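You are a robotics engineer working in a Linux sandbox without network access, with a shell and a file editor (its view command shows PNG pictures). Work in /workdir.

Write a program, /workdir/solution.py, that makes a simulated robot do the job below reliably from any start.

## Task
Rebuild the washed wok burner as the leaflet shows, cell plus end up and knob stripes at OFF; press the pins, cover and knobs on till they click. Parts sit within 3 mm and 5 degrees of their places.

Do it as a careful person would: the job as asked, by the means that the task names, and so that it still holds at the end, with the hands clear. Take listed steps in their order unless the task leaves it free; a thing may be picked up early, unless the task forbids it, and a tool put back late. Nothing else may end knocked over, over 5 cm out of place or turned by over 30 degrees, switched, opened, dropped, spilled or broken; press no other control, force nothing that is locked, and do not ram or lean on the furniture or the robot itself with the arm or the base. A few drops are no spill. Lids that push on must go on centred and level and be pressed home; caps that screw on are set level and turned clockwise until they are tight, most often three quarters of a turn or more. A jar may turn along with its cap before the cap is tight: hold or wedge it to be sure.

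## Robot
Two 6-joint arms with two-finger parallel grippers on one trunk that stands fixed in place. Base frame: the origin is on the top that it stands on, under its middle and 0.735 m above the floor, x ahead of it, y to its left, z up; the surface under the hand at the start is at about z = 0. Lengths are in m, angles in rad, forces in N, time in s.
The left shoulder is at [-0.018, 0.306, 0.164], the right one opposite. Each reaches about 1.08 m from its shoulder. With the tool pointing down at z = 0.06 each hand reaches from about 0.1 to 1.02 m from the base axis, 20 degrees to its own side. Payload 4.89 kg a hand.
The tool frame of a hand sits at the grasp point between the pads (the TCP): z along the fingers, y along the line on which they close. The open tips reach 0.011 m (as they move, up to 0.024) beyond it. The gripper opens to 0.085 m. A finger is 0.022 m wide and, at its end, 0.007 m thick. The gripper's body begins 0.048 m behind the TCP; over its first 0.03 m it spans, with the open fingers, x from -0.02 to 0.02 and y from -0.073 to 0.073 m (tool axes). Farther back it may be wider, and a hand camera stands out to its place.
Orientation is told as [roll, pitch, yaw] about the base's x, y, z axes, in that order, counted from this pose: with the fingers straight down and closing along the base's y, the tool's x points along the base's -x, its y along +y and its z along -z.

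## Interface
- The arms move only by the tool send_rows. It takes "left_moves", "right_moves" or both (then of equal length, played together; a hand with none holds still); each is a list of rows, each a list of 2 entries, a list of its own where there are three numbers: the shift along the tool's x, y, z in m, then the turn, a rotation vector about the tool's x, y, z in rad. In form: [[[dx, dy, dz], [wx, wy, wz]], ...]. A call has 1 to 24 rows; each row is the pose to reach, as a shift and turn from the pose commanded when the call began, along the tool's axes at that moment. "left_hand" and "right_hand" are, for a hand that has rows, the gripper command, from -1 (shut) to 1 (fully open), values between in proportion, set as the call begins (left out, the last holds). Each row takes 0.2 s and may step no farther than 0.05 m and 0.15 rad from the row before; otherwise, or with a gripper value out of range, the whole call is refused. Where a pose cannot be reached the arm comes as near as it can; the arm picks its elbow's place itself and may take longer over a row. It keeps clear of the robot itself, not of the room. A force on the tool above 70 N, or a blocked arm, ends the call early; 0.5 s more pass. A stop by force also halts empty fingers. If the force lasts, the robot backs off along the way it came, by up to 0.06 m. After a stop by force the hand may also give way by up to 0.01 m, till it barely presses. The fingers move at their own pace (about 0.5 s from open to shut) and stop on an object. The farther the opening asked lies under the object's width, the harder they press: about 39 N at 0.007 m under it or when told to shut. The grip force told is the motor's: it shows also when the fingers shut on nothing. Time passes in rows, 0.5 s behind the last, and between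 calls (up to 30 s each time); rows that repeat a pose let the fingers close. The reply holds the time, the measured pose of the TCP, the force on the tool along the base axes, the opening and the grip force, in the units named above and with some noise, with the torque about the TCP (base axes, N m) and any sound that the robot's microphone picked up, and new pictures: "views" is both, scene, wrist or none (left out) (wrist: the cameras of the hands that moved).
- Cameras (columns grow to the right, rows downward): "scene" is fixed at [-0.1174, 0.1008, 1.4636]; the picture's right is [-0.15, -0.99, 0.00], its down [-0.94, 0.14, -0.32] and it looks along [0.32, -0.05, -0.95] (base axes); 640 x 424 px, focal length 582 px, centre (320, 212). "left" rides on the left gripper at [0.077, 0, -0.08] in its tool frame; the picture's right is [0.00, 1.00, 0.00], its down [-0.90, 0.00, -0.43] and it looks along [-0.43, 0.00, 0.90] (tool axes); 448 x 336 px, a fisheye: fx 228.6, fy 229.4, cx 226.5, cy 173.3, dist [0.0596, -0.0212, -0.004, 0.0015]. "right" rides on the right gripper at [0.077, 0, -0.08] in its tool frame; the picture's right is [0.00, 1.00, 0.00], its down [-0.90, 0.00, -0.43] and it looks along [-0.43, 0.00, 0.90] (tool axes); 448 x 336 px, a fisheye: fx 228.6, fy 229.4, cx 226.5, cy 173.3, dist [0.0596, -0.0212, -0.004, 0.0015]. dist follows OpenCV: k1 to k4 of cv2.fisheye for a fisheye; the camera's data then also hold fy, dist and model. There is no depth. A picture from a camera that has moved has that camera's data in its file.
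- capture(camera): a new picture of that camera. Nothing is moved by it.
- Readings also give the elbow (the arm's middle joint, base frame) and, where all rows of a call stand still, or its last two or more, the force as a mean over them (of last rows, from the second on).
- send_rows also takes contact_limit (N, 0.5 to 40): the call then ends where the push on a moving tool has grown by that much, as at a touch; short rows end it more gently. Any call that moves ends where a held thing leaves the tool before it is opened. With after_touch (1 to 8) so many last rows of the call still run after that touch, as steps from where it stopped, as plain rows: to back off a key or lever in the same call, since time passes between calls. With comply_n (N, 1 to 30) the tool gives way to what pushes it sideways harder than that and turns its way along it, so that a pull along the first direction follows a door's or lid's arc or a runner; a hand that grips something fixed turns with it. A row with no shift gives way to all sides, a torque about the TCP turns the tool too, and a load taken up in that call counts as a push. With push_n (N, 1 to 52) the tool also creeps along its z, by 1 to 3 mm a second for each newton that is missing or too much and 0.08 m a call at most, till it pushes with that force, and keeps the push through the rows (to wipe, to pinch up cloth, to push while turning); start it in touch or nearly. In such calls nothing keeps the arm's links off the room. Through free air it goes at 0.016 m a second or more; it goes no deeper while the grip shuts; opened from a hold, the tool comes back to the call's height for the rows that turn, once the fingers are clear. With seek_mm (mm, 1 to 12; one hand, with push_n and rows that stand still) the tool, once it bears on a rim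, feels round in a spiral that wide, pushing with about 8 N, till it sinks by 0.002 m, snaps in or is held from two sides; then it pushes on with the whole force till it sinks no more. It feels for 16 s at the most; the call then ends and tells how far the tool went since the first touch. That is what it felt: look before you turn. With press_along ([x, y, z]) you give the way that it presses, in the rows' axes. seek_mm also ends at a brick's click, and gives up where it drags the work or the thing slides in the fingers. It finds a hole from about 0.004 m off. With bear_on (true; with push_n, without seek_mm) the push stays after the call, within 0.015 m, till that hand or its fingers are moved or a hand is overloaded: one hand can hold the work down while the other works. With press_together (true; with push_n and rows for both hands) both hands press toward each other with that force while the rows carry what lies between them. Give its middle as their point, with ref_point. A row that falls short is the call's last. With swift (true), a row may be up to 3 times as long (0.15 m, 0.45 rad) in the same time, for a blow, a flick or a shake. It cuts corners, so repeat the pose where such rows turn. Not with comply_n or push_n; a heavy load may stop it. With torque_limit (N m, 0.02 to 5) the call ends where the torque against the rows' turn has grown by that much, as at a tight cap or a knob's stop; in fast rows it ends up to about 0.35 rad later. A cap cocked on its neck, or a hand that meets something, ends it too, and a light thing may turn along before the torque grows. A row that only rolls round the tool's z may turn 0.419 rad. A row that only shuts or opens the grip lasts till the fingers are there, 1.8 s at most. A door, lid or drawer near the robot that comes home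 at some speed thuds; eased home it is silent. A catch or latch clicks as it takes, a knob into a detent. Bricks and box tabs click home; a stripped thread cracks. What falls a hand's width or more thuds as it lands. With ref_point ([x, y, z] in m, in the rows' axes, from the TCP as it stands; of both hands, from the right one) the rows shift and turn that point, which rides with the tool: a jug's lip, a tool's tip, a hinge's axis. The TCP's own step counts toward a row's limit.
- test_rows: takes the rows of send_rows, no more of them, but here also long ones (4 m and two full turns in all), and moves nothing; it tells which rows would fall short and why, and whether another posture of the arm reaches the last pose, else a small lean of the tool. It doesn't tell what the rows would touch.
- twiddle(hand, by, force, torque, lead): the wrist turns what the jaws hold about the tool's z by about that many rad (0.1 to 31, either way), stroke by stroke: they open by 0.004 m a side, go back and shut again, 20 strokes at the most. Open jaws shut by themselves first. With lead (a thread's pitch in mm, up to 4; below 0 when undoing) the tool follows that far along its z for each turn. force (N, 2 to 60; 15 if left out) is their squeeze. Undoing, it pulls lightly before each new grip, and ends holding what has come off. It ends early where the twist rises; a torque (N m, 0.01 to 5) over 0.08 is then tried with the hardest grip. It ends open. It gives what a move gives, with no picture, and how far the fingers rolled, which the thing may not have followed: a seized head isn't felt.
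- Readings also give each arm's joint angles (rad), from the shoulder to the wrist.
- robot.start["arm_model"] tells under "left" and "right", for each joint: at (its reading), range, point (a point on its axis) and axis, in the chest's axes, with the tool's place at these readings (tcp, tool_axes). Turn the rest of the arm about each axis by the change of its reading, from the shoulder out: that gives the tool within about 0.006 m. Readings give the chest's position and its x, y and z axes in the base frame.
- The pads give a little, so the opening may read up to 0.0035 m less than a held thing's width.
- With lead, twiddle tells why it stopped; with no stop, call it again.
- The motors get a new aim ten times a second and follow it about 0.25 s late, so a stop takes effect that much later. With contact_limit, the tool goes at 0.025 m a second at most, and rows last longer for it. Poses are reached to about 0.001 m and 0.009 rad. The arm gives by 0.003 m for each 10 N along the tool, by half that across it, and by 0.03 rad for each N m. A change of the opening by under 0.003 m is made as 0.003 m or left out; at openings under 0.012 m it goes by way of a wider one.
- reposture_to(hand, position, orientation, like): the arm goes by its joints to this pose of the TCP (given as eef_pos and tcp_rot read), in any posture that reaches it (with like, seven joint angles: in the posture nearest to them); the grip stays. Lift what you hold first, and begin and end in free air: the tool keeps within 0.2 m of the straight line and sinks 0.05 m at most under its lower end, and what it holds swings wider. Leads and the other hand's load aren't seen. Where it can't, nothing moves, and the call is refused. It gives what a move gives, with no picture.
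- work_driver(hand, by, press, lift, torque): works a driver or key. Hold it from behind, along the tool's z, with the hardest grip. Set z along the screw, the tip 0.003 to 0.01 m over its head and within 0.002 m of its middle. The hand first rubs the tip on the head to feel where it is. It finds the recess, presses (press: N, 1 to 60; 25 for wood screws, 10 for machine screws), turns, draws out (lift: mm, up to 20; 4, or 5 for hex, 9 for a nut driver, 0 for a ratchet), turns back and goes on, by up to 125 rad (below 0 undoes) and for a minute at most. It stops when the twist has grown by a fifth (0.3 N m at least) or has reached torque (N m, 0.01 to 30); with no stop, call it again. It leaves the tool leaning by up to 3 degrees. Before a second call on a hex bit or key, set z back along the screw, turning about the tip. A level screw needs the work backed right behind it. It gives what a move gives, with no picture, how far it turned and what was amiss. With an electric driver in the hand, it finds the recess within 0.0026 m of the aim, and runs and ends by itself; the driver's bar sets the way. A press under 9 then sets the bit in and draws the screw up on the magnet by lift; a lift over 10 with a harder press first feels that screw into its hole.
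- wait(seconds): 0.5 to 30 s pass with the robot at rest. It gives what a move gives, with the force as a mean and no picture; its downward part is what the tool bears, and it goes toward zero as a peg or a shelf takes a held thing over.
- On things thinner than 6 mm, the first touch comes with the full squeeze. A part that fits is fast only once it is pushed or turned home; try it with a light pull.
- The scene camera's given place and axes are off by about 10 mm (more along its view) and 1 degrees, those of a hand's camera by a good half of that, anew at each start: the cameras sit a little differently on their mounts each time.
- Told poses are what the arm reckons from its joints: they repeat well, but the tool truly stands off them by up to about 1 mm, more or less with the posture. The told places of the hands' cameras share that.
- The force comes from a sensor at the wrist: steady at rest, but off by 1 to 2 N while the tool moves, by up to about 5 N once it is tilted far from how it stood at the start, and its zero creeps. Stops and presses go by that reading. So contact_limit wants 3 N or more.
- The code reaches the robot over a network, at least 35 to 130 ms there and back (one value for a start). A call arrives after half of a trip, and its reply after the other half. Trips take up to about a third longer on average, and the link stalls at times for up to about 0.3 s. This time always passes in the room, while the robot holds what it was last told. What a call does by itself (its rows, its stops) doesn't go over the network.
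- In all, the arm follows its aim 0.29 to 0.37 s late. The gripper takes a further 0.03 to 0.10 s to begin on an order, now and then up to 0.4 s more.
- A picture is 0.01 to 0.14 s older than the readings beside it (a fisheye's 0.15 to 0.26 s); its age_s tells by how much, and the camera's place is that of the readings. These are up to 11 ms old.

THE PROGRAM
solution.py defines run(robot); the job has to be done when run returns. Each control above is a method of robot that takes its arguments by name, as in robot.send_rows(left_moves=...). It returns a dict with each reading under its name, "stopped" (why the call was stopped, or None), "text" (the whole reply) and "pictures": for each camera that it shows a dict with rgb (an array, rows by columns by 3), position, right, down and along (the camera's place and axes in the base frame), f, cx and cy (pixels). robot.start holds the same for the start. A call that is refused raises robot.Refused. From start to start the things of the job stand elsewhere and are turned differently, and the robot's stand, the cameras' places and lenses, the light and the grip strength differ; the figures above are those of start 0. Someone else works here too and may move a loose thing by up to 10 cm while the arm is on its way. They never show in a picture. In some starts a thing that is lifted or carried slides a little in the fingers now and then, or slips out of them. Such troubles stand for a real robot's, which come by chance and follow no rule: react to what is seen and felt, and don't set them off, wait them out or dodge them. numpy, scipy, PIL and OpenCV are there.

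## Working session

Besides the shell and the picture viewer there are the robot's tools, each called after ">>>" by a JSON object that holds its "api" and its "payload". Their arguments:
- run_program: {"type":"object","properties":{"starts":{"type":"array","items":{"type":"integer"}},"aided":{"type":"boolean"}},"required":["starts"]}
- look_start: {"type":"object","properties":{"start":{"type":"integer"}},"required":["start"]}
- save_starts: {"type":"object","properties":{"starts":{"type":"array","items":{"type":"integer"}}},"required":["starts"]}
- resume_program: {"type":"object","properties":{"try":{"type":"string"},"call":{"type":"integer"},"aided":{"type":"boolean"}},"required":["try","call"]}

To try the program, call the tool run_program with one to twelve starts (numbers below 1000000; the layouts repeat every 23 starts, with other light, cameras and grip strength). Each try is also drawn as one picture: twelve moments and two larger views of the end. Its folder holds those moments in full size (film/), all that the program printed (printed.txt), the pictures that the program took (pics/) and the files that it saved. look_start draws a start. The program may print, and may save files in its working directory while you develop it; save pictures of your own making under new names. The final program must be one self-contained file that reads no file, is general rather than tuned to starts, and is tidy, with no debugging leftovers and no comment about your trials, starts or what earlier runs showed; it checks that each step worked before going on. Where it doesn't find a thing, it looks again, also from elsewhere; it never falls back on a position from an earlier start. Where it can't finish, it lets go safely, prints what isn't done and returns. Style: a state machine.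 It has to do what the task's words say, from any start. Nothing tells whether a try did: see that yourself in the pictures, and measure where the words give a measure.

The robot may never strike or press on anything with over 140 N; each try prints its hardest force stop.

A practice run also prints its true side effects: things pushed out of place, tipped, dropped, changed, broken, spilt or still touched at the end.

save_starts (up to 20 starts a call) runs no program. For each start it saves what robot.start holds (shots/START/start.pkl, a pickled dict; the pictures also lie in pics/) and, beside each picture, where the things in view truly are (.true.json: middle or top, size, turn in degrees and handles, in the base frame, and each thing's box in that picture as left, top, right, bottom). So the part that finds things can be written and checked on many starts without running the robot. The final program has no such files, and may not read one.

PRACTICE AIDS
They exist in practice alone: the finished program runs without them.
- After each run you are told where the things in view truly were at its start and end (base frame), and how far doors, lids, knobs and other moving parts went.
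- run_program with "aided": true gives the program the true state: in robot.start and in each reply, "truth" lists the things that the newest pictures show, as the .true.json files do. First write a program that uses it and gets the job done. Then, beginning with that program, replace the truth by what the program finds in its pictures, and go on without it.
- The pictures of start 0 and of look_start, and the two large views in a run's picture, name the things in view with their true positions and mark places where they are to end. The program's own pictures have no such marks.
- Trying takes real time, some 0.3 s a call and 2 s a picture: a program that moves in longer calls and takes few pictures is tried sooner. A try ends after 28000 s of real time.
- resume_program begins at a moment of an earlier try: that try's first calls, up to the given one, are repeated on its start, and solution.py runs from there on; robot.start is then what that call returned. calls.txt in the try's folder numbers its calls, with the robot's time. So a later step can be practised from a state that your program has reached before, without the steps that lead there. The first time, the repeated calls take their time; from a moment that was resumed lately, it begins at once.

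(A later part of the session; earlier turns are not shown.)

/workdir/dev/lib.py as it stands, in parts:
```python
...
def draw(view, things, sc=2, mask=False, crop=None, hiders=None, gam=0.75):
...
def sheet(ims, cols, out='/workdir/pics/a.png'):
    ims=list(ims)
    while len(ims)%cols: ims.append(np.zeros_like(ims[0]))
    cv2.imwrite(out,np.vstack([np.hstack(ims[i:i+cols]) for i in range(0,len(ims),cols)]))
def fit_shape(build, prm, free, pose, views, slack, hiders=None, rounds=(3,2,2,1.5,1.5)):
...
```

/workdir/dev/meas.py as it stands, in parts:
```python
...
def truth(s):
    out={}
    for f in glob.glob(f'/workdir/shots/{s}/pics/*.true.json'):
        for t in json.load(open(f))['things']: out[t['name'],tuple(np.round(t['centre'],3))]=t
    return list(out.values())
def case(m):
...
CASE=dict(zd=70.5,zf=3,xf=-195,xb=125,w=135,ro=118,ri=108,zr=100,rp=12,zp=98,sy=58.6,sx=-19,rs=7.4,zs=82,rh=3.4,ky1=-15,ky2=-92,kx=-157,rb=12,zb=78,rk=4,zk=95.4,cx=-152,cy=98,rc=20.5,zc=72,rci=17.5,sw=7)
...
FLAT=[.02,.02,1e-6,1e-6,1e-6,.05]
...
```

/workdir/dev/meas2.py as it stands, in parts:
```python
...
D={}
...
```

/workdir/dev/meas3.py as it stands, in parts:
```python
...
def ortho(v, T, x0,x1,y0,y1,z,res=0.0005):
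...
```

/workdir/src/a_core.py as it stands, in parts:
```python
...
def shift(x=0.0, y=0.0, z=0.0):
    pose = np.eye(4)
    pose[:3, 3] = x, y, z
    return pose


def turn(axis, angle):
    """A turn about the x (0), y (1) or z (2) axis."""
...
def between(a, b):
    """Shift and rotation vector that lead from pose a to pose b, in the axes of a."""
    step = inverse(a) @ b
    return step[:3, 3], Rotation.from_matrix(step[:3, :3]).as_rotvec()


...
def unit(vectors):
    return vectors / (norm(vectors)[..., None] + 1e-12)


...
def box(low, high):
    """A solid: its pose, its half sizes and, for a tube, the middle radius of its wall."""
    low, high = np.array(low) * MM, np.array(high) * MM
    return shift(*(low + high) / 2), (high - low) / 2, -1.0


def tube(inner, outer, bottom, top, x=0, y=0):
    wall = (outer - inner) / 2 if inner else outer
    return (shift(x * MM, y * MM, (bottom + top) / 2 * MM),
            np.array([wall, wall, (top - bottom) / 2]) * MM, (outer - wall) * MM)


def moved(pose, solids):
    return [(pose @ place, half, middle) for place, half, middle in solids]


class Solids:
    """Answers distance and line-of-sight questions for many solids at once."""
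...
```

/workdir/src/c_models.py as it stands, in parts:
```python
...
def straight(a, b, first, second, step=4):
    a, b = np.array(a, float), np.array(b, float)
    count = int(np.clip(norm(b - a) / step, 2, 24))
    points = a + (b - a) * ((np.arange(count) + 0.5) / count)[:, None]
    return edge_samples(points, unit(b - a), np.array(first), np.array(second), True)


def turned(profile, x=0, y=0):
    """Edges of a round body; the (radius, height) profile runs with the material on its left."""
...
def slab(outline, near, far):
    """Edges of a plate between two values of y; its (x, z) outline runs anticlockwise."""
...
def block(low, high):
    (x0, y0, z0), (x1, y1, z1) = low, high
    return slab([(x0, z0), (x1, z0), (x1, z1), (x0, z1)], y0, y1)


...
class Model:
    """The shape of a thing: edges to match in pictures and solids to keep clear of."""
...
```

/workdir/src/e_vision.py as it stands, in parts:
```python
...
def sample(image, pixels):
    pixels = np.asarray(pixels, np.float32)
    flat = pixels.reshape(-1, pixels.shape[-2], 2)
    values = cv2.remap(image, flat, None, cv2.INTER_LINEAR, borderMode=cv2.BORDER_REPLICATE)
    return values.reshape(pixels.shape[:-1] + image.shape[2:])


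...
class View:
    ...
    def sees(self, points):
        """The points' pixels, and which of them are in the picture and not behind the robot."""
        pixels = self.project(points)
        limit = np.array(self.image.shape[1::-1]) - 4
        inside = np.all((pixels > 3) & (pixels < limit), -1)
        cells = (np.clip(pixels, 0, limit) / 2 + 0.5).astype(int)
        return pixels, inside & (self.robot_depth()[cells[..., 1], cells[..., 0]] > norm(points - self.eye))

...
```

View /workdir/pics/a.png

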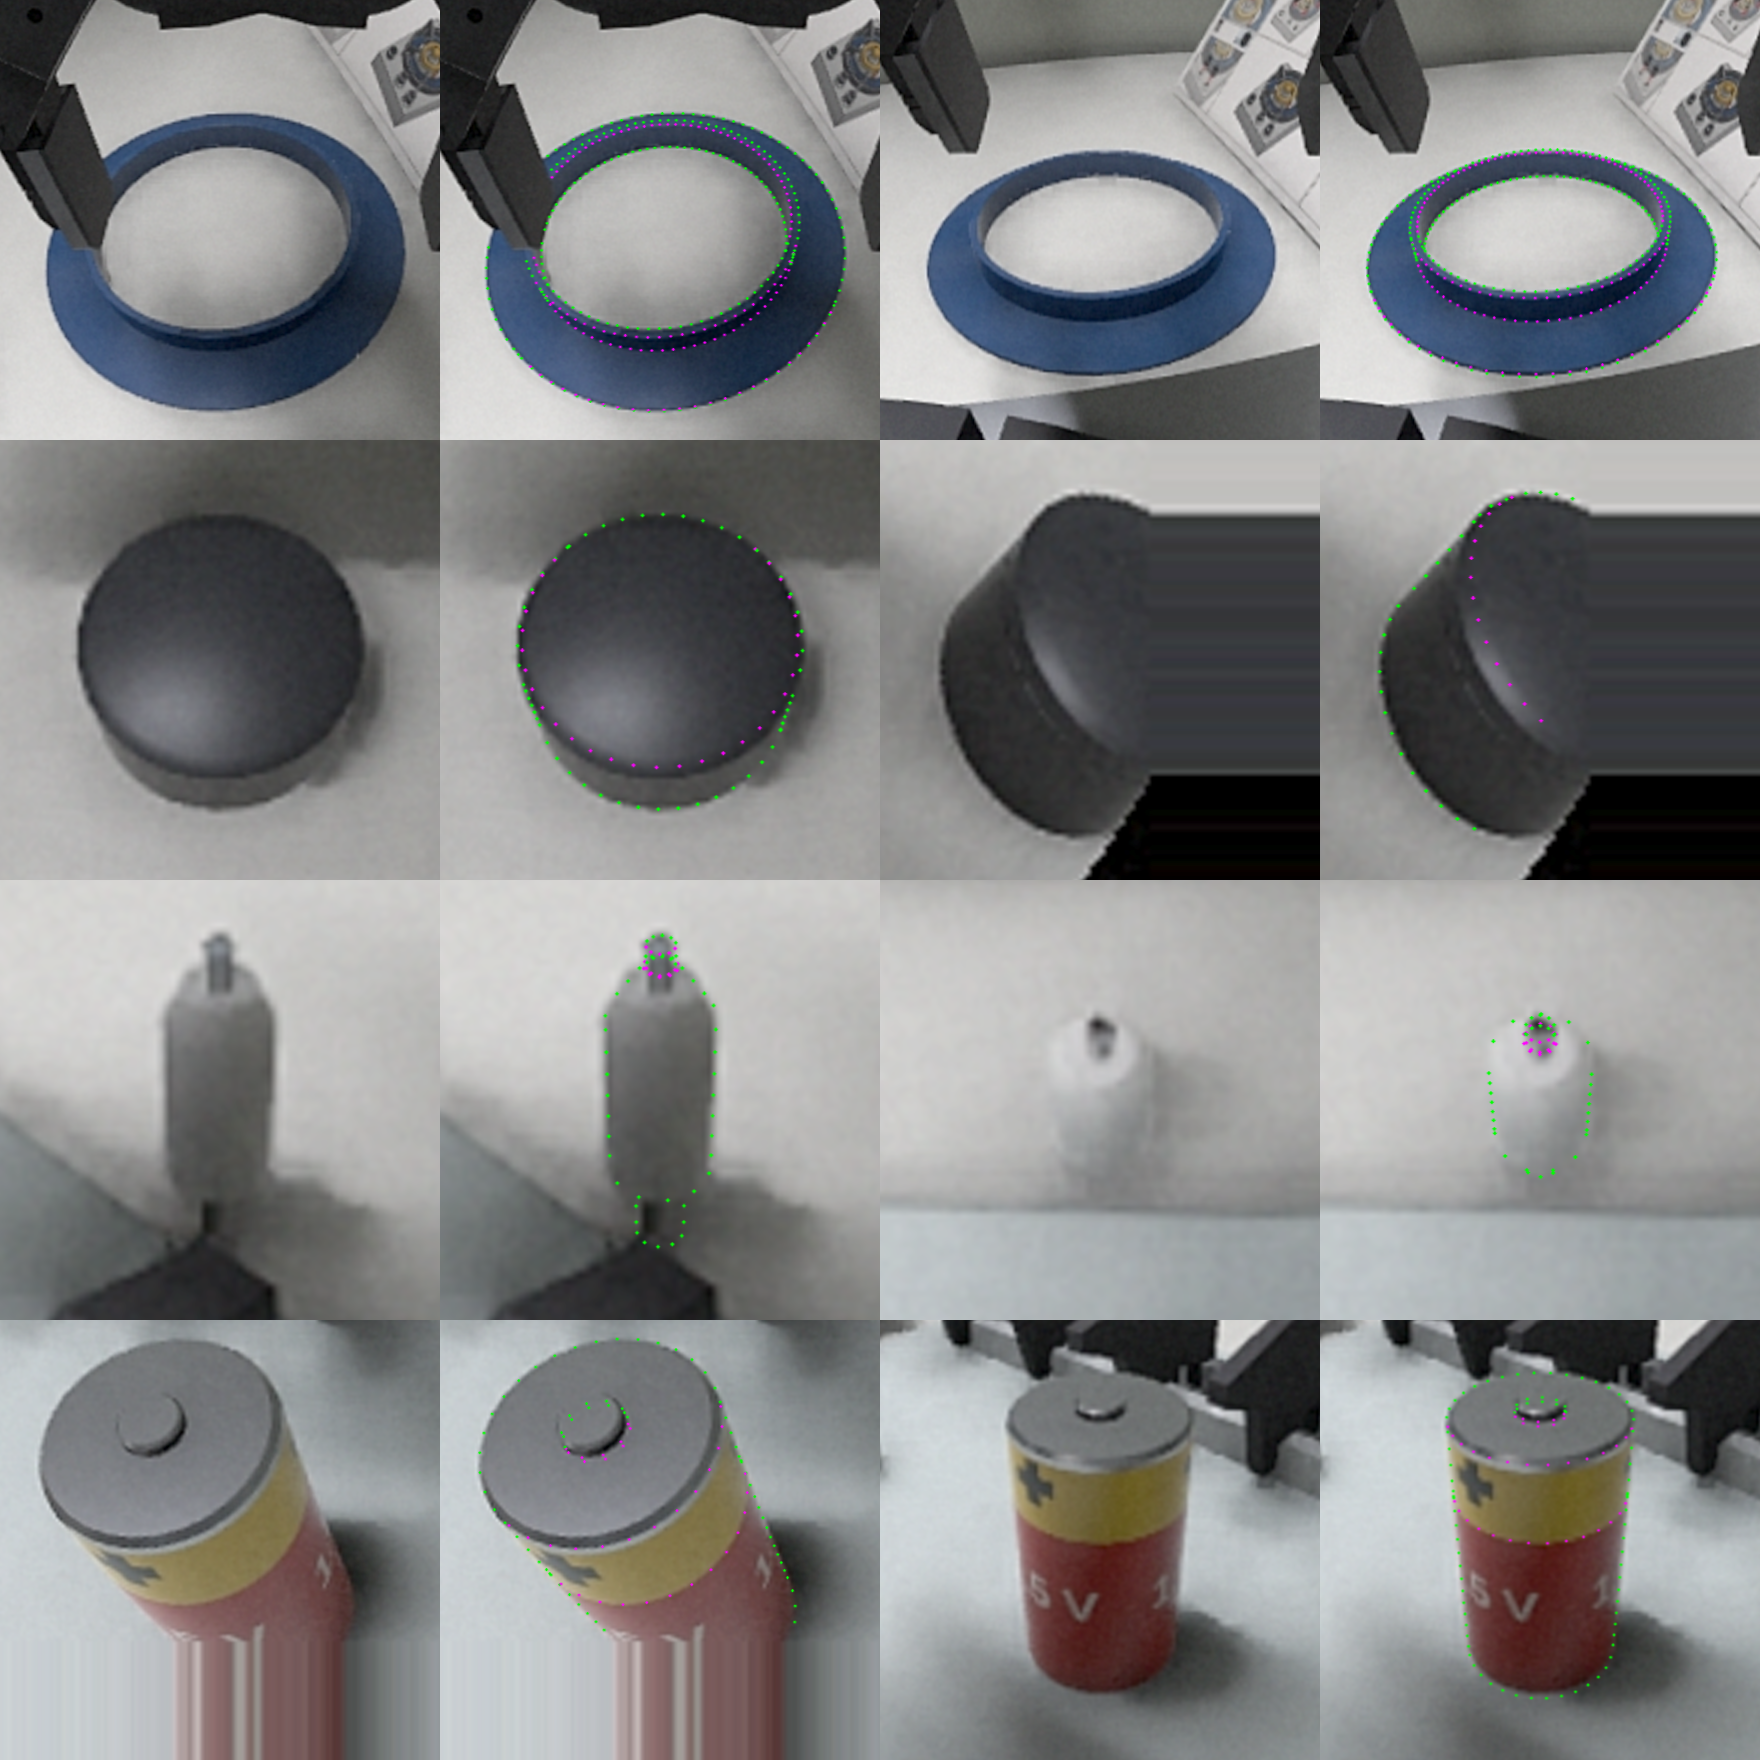

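View /workdir/pics/b.png

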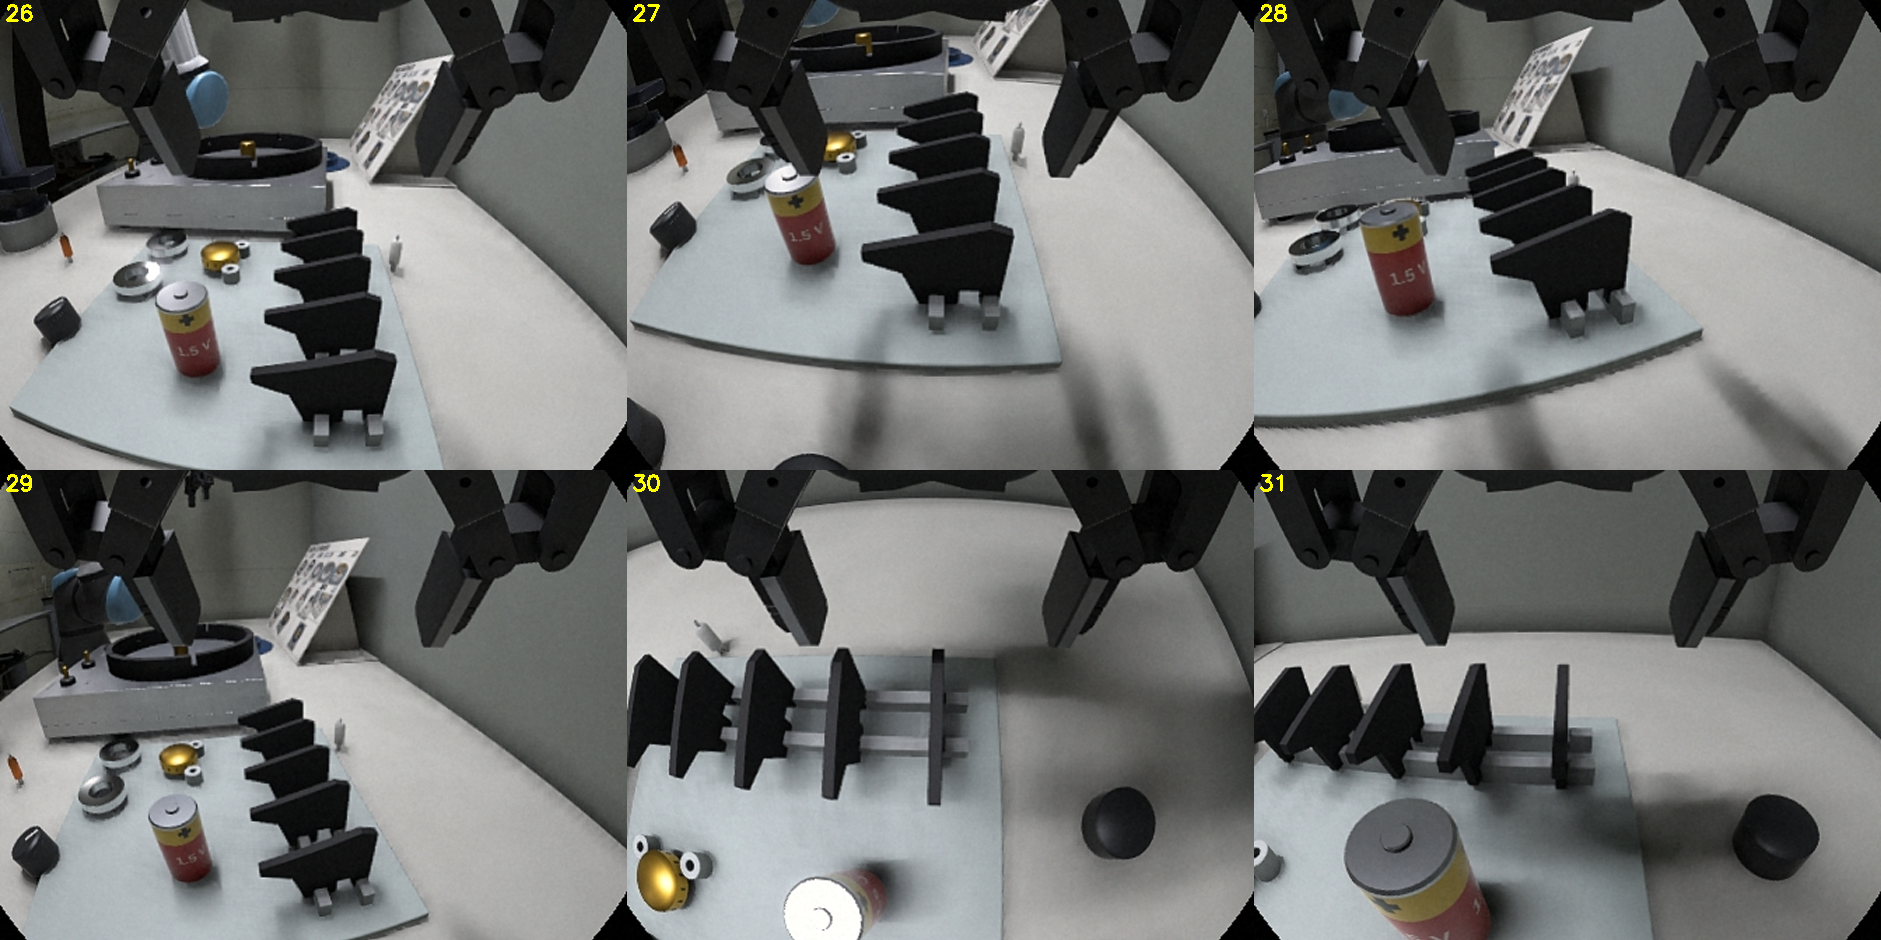

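```bash
cd /workdir && sed -i '1s/.*/exec(open("\/workdir\/dev\/meas.py").read().rsplit("\\nif __n"+"ame__",1)[0])/' dev/meas2.py && sed -i '1s/.*/exec(open("\/workdir\/dev\/meas2.py").read().rsplit("\\nif __n"+"ame__",1)[0])/' dev/meas3.py && cat >> dev/meas3.py <<'E'
    yaw=math.atan2(arms[-1][1]-arms[0][1],arms[-1][0]-arms[0][0]); F=shift(*np.array(arms[2][:2])+[.0008,.0003])@turn(2,math.radians([t['yaw'] for t in truth(1) if 'arm' in t['name']][0]))
    ARM=[(-36,46),(-16,38),(-8,11),(14,11),(14,23),(25,23),(25,11),(36,11),(36,64),(24,68),(-36,52)]
    def mat(m):
        E=[block((m['x0'],m['y0'],0),(m['x1'],m['y1'],8))]; S=[box((m['x0'],m['y0'],0),(m['x1'],m['y1'],8))]
        for x in (m['r1'],m['r2']):
            lo,hi=(x-m['rw'],-m['rl'],8),(x+m['rw'],m['rl'],m['rh']); E.append(block(lo,hi)); S.append(box(lo,hi))
        for y in (m['hy1'],m['hy2']):
            E.append(turned([(9,8),(m['hr'],8),(m['hr'],m['hh']),(m['hi'],m['hh']),(m['hi'],m['hh']-.1)],m['hx'],y)); S.append(tube(0,m['hr'],8,m['hh'],m['hx'],y))
        return Model(E,S)
    def arm(m):
        o=[(m[f'x{i}'],m[f'z{i}']) for i in range(11)]
        return Model([slab(o,-m['t'],m['t'])],[box((-6,-3,24),(35,3,59)),box((-34,-3,47),(0,3,52)),box((-14,-3,38),(0,3,57))])
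    AP={**{f'x{i}':p[0] for i,p in enumerate(ARM)},**{f'z{i}':p[1] for i,p in enumerate(ARM)},'t':3}
    hid=Solids(moved(T,case(CASE).solids)+[s for k in range(-2,3) for s in moved(F@shift(y=.048*k),arm(AP).solids)])
    MP=dict(x0=-214,x1=46,y0=-140,y1=130,r1=3,r2=30,rw=3.5,rl=112,rh=21,hx=-86,hy1=104,hy2=56,hr=8,hh=20,hi=3)
    W=V[25:41]
    MP,F2=fit_shape(mat,MP,list(MP),F,W,[1e-6]*6,hid,(8,8,6,4,3,2,2,1.5))
    P=fit(arm(AP),F@shift(y=-.096),V[25:31],FLAT,None)
    AP2,P=fit_shape(arm,AP,list(AP),P,V[25:31],FLAT,None,(2,2,1.5,1.5)); print(between(F,P))
    sheet([draw(V[i],[(mat(MP),F),(arm(AP2),P)],2,hiders=hid) for i in (26,29,35,36)],2,'/workdir/pics/b.png')
E
python3 dev/meas3.py | tail -4
```

```text
[[0.449, -0.235, 0.04], [0.45, -0.187, 0.04], [0.451, -0.139, 0.04], [0.452, -0.091, 0.04], [0.453, -0.043, 0.04]] [-1.0, -1.0, -1.0, -1.0, -1.0]
{'x0': '-214.69±0.30', 'x1': '43.08±0.32', 'y0': '-134.21±0.07', 'y1': '134.35±0.08', 'r1': '1.49±0.30', 'r2': '30.39±0.30', 'rw': '3.86±0.02', 'rl': '113.88±0.06', 'rh': '22.12±0.04', 'hx': '-85.66±0.30', 'hy1': '100.35±0.08', 'hy2': '50.21±0.07', 'hr': '8.35±0.02', 'hh': '22.07±0.04', 'hi': '3.35±0.04'} [ 451.8 -138.7   -0. ] tilt 0.0 match 0.62
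{'x0': '-35.47±0.24', 'x1': '-16.49±0.26', 'x2': '-8.39±0.26', 'x3': '13.46±0.31', 'x4': '13.41±0.30', 'x5': '23.42±0.33', 'x6': '25.90±0.30', 'x7': '36.22±0.24', 'x8': '35.99±0.23', 'x9': '25.33±0.25', 'x10': '-35.45±0.23', 'z0': '45.52±0.20', 'z1': '37.41±0.24', 'z2': '11.44±0.25', 'z3': '11.90±0.34', 'z4': '24.20±0.37', 'z5': '24.27±0.35', 'z6': '10.19±0.54', 'z7': '11.99±0.56', 'z8': '64.10±0.13', 'z9': '68.23±0.07', 'z10': '51.95±0.09', 't': '2.91±0.02'} [ 449.8 -235.2   -0. ] tilt 0.0 match 0.88
(array([-3.17061878e-04, -9.65341918e-02, -7.54125324e-09]), array([ 3.41059528e-10, -1.34294450e-10,  1.51702608e-03]))
```

View /workdir/pics/b.png

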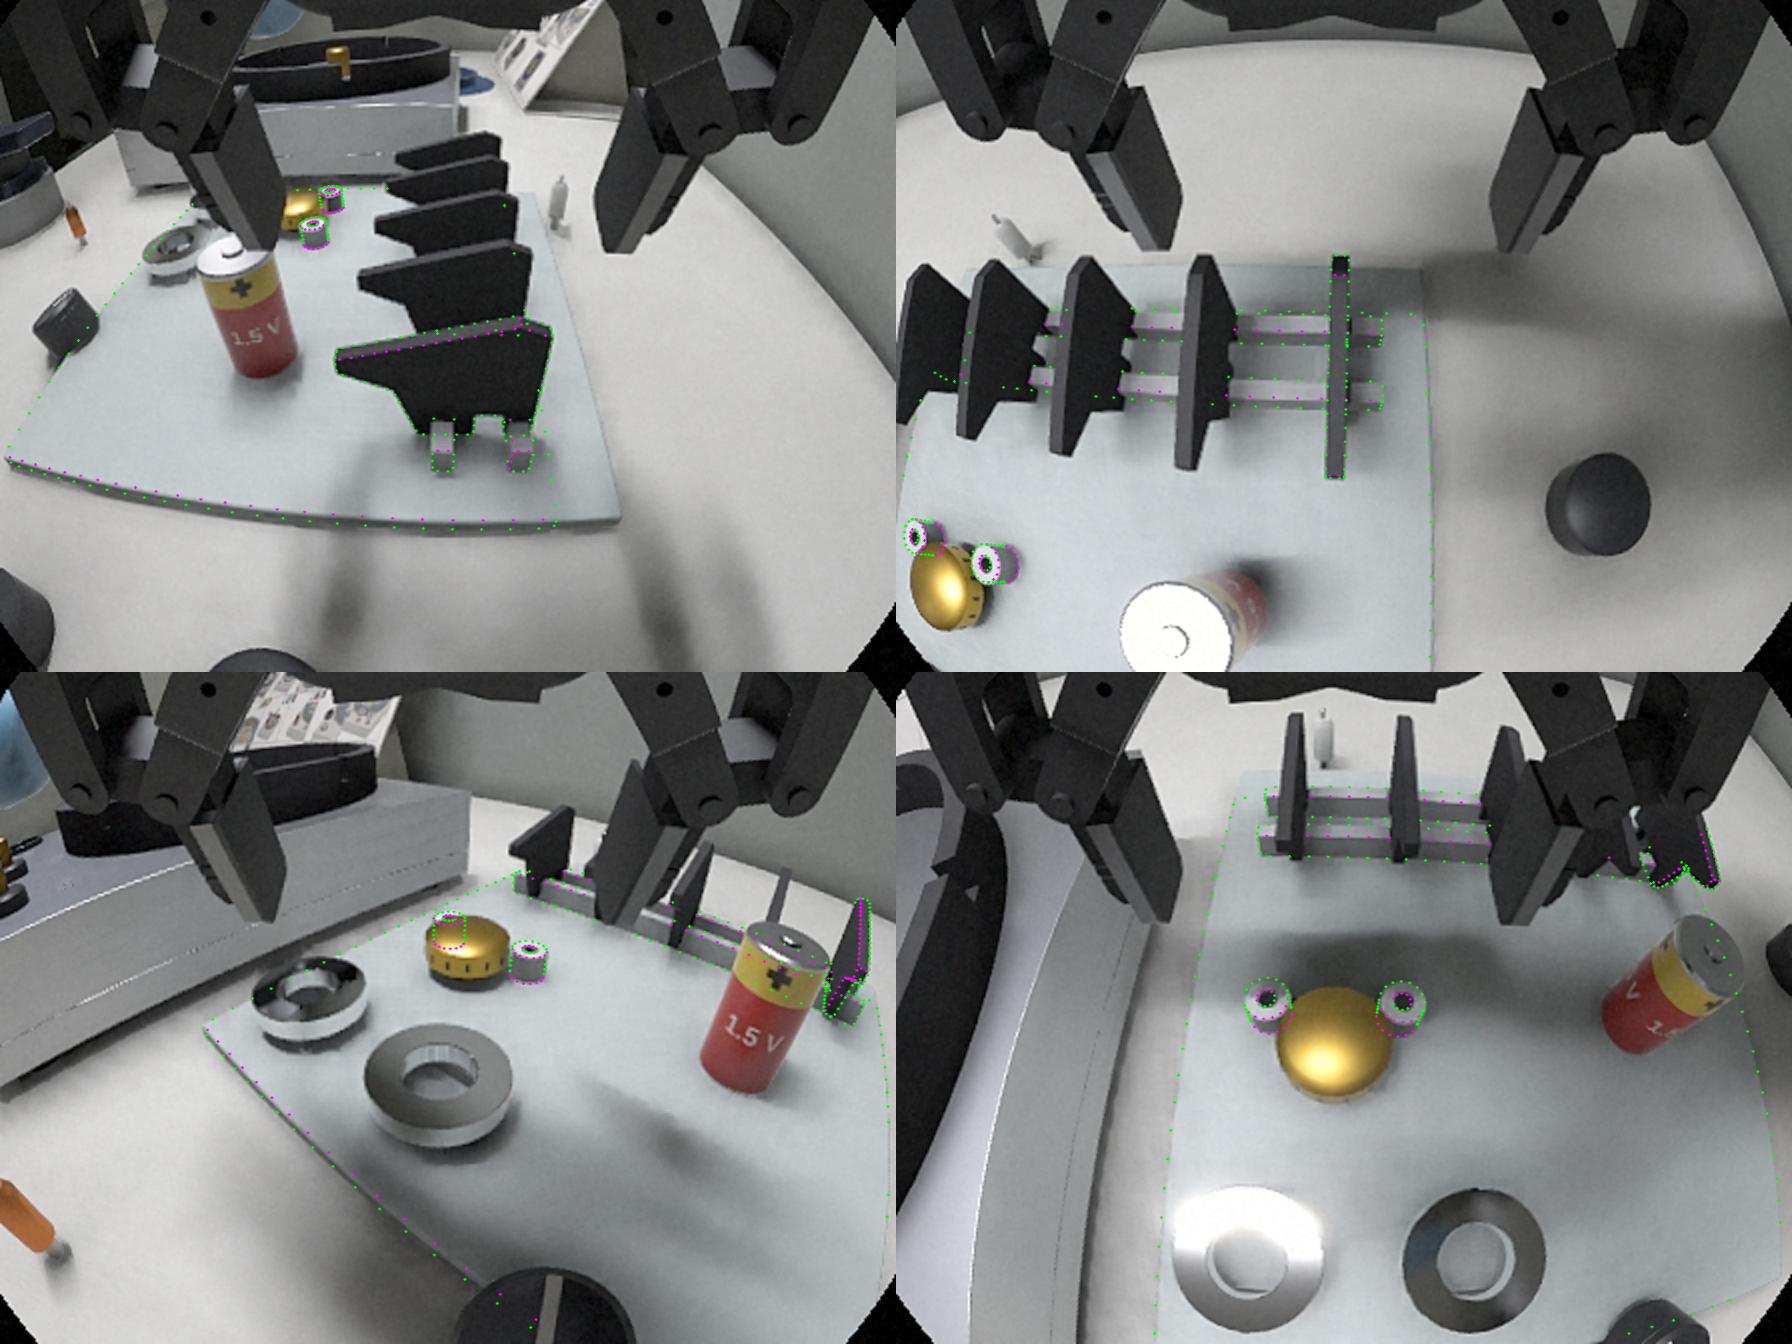

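```bash
cd /workdir
cat > dev/meas4.py <<'E'
exec(open("/workdir/dev/meas3.py").read().rsplit("\nif __n"+"ame__",1)[0])
def leaf(m):
    a,b=np.array([m['x0'],0,m['z0']]),np.array([m['x1'],0,m['z1']]); n=unit(np.array([-(b-a)[2],0,(b-a)[0]])); L,R=np.array([0,m['y1'],0]),np.array([0,m['y0'],0])
    E=[straight(p,q,n,-n) for p,q in ((a+L,a+R),(b+L,b+R),(a+L,b+L),(a+R,b+R))]
    return Model(E,[box((700,0,-10),(701,1,-9))])
ims=[]
for s,sh,idx in ((0,0,range(0,9)),(1,.1,range(43)),(22,-.2,range(19)),(3,-.1,range(19))):
    V,M,T=D[s]; W=[V[i] for i in idx]
    LP=dict(x0=555,z0=4,x1=700,z1=270,y0=190,y1=610)
    LP,_=fit_shape(leaf,LP,list(LP),shift(y=sh),W,[1e-6]*6,Solids(moved(T,case(CASE).solids)),(12,12,9,6,4,3,2,1.5))
    ims.append(draw(V[{0:0,1:26,22:0,3:0}[s]],[(leaf(LP),shift(y=sh))],1))
    # table edges
    for name,(axis,lo,hi,o0,o1) in dict(right=(1,-1,-.45,.1,.7),left=(1,.5,1.1,.1,.7),far=(0,.6,.9,-.5,0)).items():
        u=np.arange(lo,hi,.002); w=np.arange(o0,o1,.02); U,Wv=np.meshgrid(u,w); P=np.dstack([U,Wv,0*U] if axis==0 else [Wv,U,0*U]); tot=np.zeros(U.shape); cnt=tot.copy()
        for v in V:
            px,ok=v.sees(P); g=np.log(sample(v.image,px).mean(-1)+.05); d=np.roll(g,2,1)-np.roll(g,-2,1); ok=ok&np.roll(ok,2,1)&np.roll(ok,-2,1); ok[:,:2]=ok[:,-2:]=False
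            tot+=np.clip(d*(1 if lo>0 else -1),-.3,.3)*ok; cnt+=ok
        sc=tot.sum(0)/(cnt.sum(0)+10); k=np.argmax(sc); sc2=sc.copy(); sc2[max(0,k-10):k+10]=0; print(s,name,round(u[k],3),sc[k].round(3),sc2.max().round(3))
V,M,T=D[1]
k=[t for t in truth(0) if 'knob' in t['name']][0]
V0=D[0][0]; P=shift(.0986,-.1445)
a=[cv2.resize(ortho(V0[24],P,-.025,.025,-.025,.025,.024,.00015),(448,336)), cv2.resize(ortho(V[36],shift(.2774,-.0359),-.04,.04,-.12,.04,.015,.0003),(448,336)),cv2.resize(ortho(V[35],shift(.2774,-.0359),-.04,.04,-.12,.04,.015,.0003),(448,336)),cv2.resize(ortho(V[34],shift(.2774,-.0359),-.04,.04,-.12,.04,.015,.0003),(448,336))]
sheet(ims+a,4)
E
python3 dev/meas4.py | tail -16
```

```text
{'x0': '549.94±0.45', 'z0': '4.95±0.46', 'x1': '699.78±0.45', 'z1': '264.71±0.04', 'y0': '192.06±0.51', 'y1': '610.96±0.67'} [-0.  0. -0.] tilt 0.0 match 0.49
0 right -0.64 0.237 0.026
0 left 0.766 0.262 0.031
0 far 0.74 0.274 0.041
{'x0': '557.43±0.47', 'z0': '-2.53±0.18', 'x1': '708.11±0.52', 'z1': '268.52±0.27', 'y0': '177.19±0.45', 'y1': '607.02±0.53'} [  0. 100.  -0.] tilt 0.0 match 0.73
1 right -0.536 0.236 0.037
1 left 0.872 0.073 0.027
1 far 0.748 0.28 0.033
{'x0': '553.76±0.47', 'z0': '-9.40±0.25', 'x1': '703.31±0.52', 'z1': '259.77±0.44', 'y0': '193.03±0.45', 'y1': '594.23±0.45'} [  -0. -200.   -0.] tilt 0.0 match 0.47
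22 right -0.84 0.269 0.045
22 left 0.57 0.268 0.049
22 far 0.742 0.23 0.031
{'x0': '561.14±0.50', 'z0': '-8.95±0.28', 'x1': '699.72±0.63', 'z1': '266.85±0.60', 'y0': '211.91±0.46', 'y1': '578.13±0.48'} [   0. -100.   -0.] tilt 0.0 match 0.54
3 right -0.736 0.279 0.046
3 left 0.672 0.254 0.037
3 far 0.742 0.277 0.035
```

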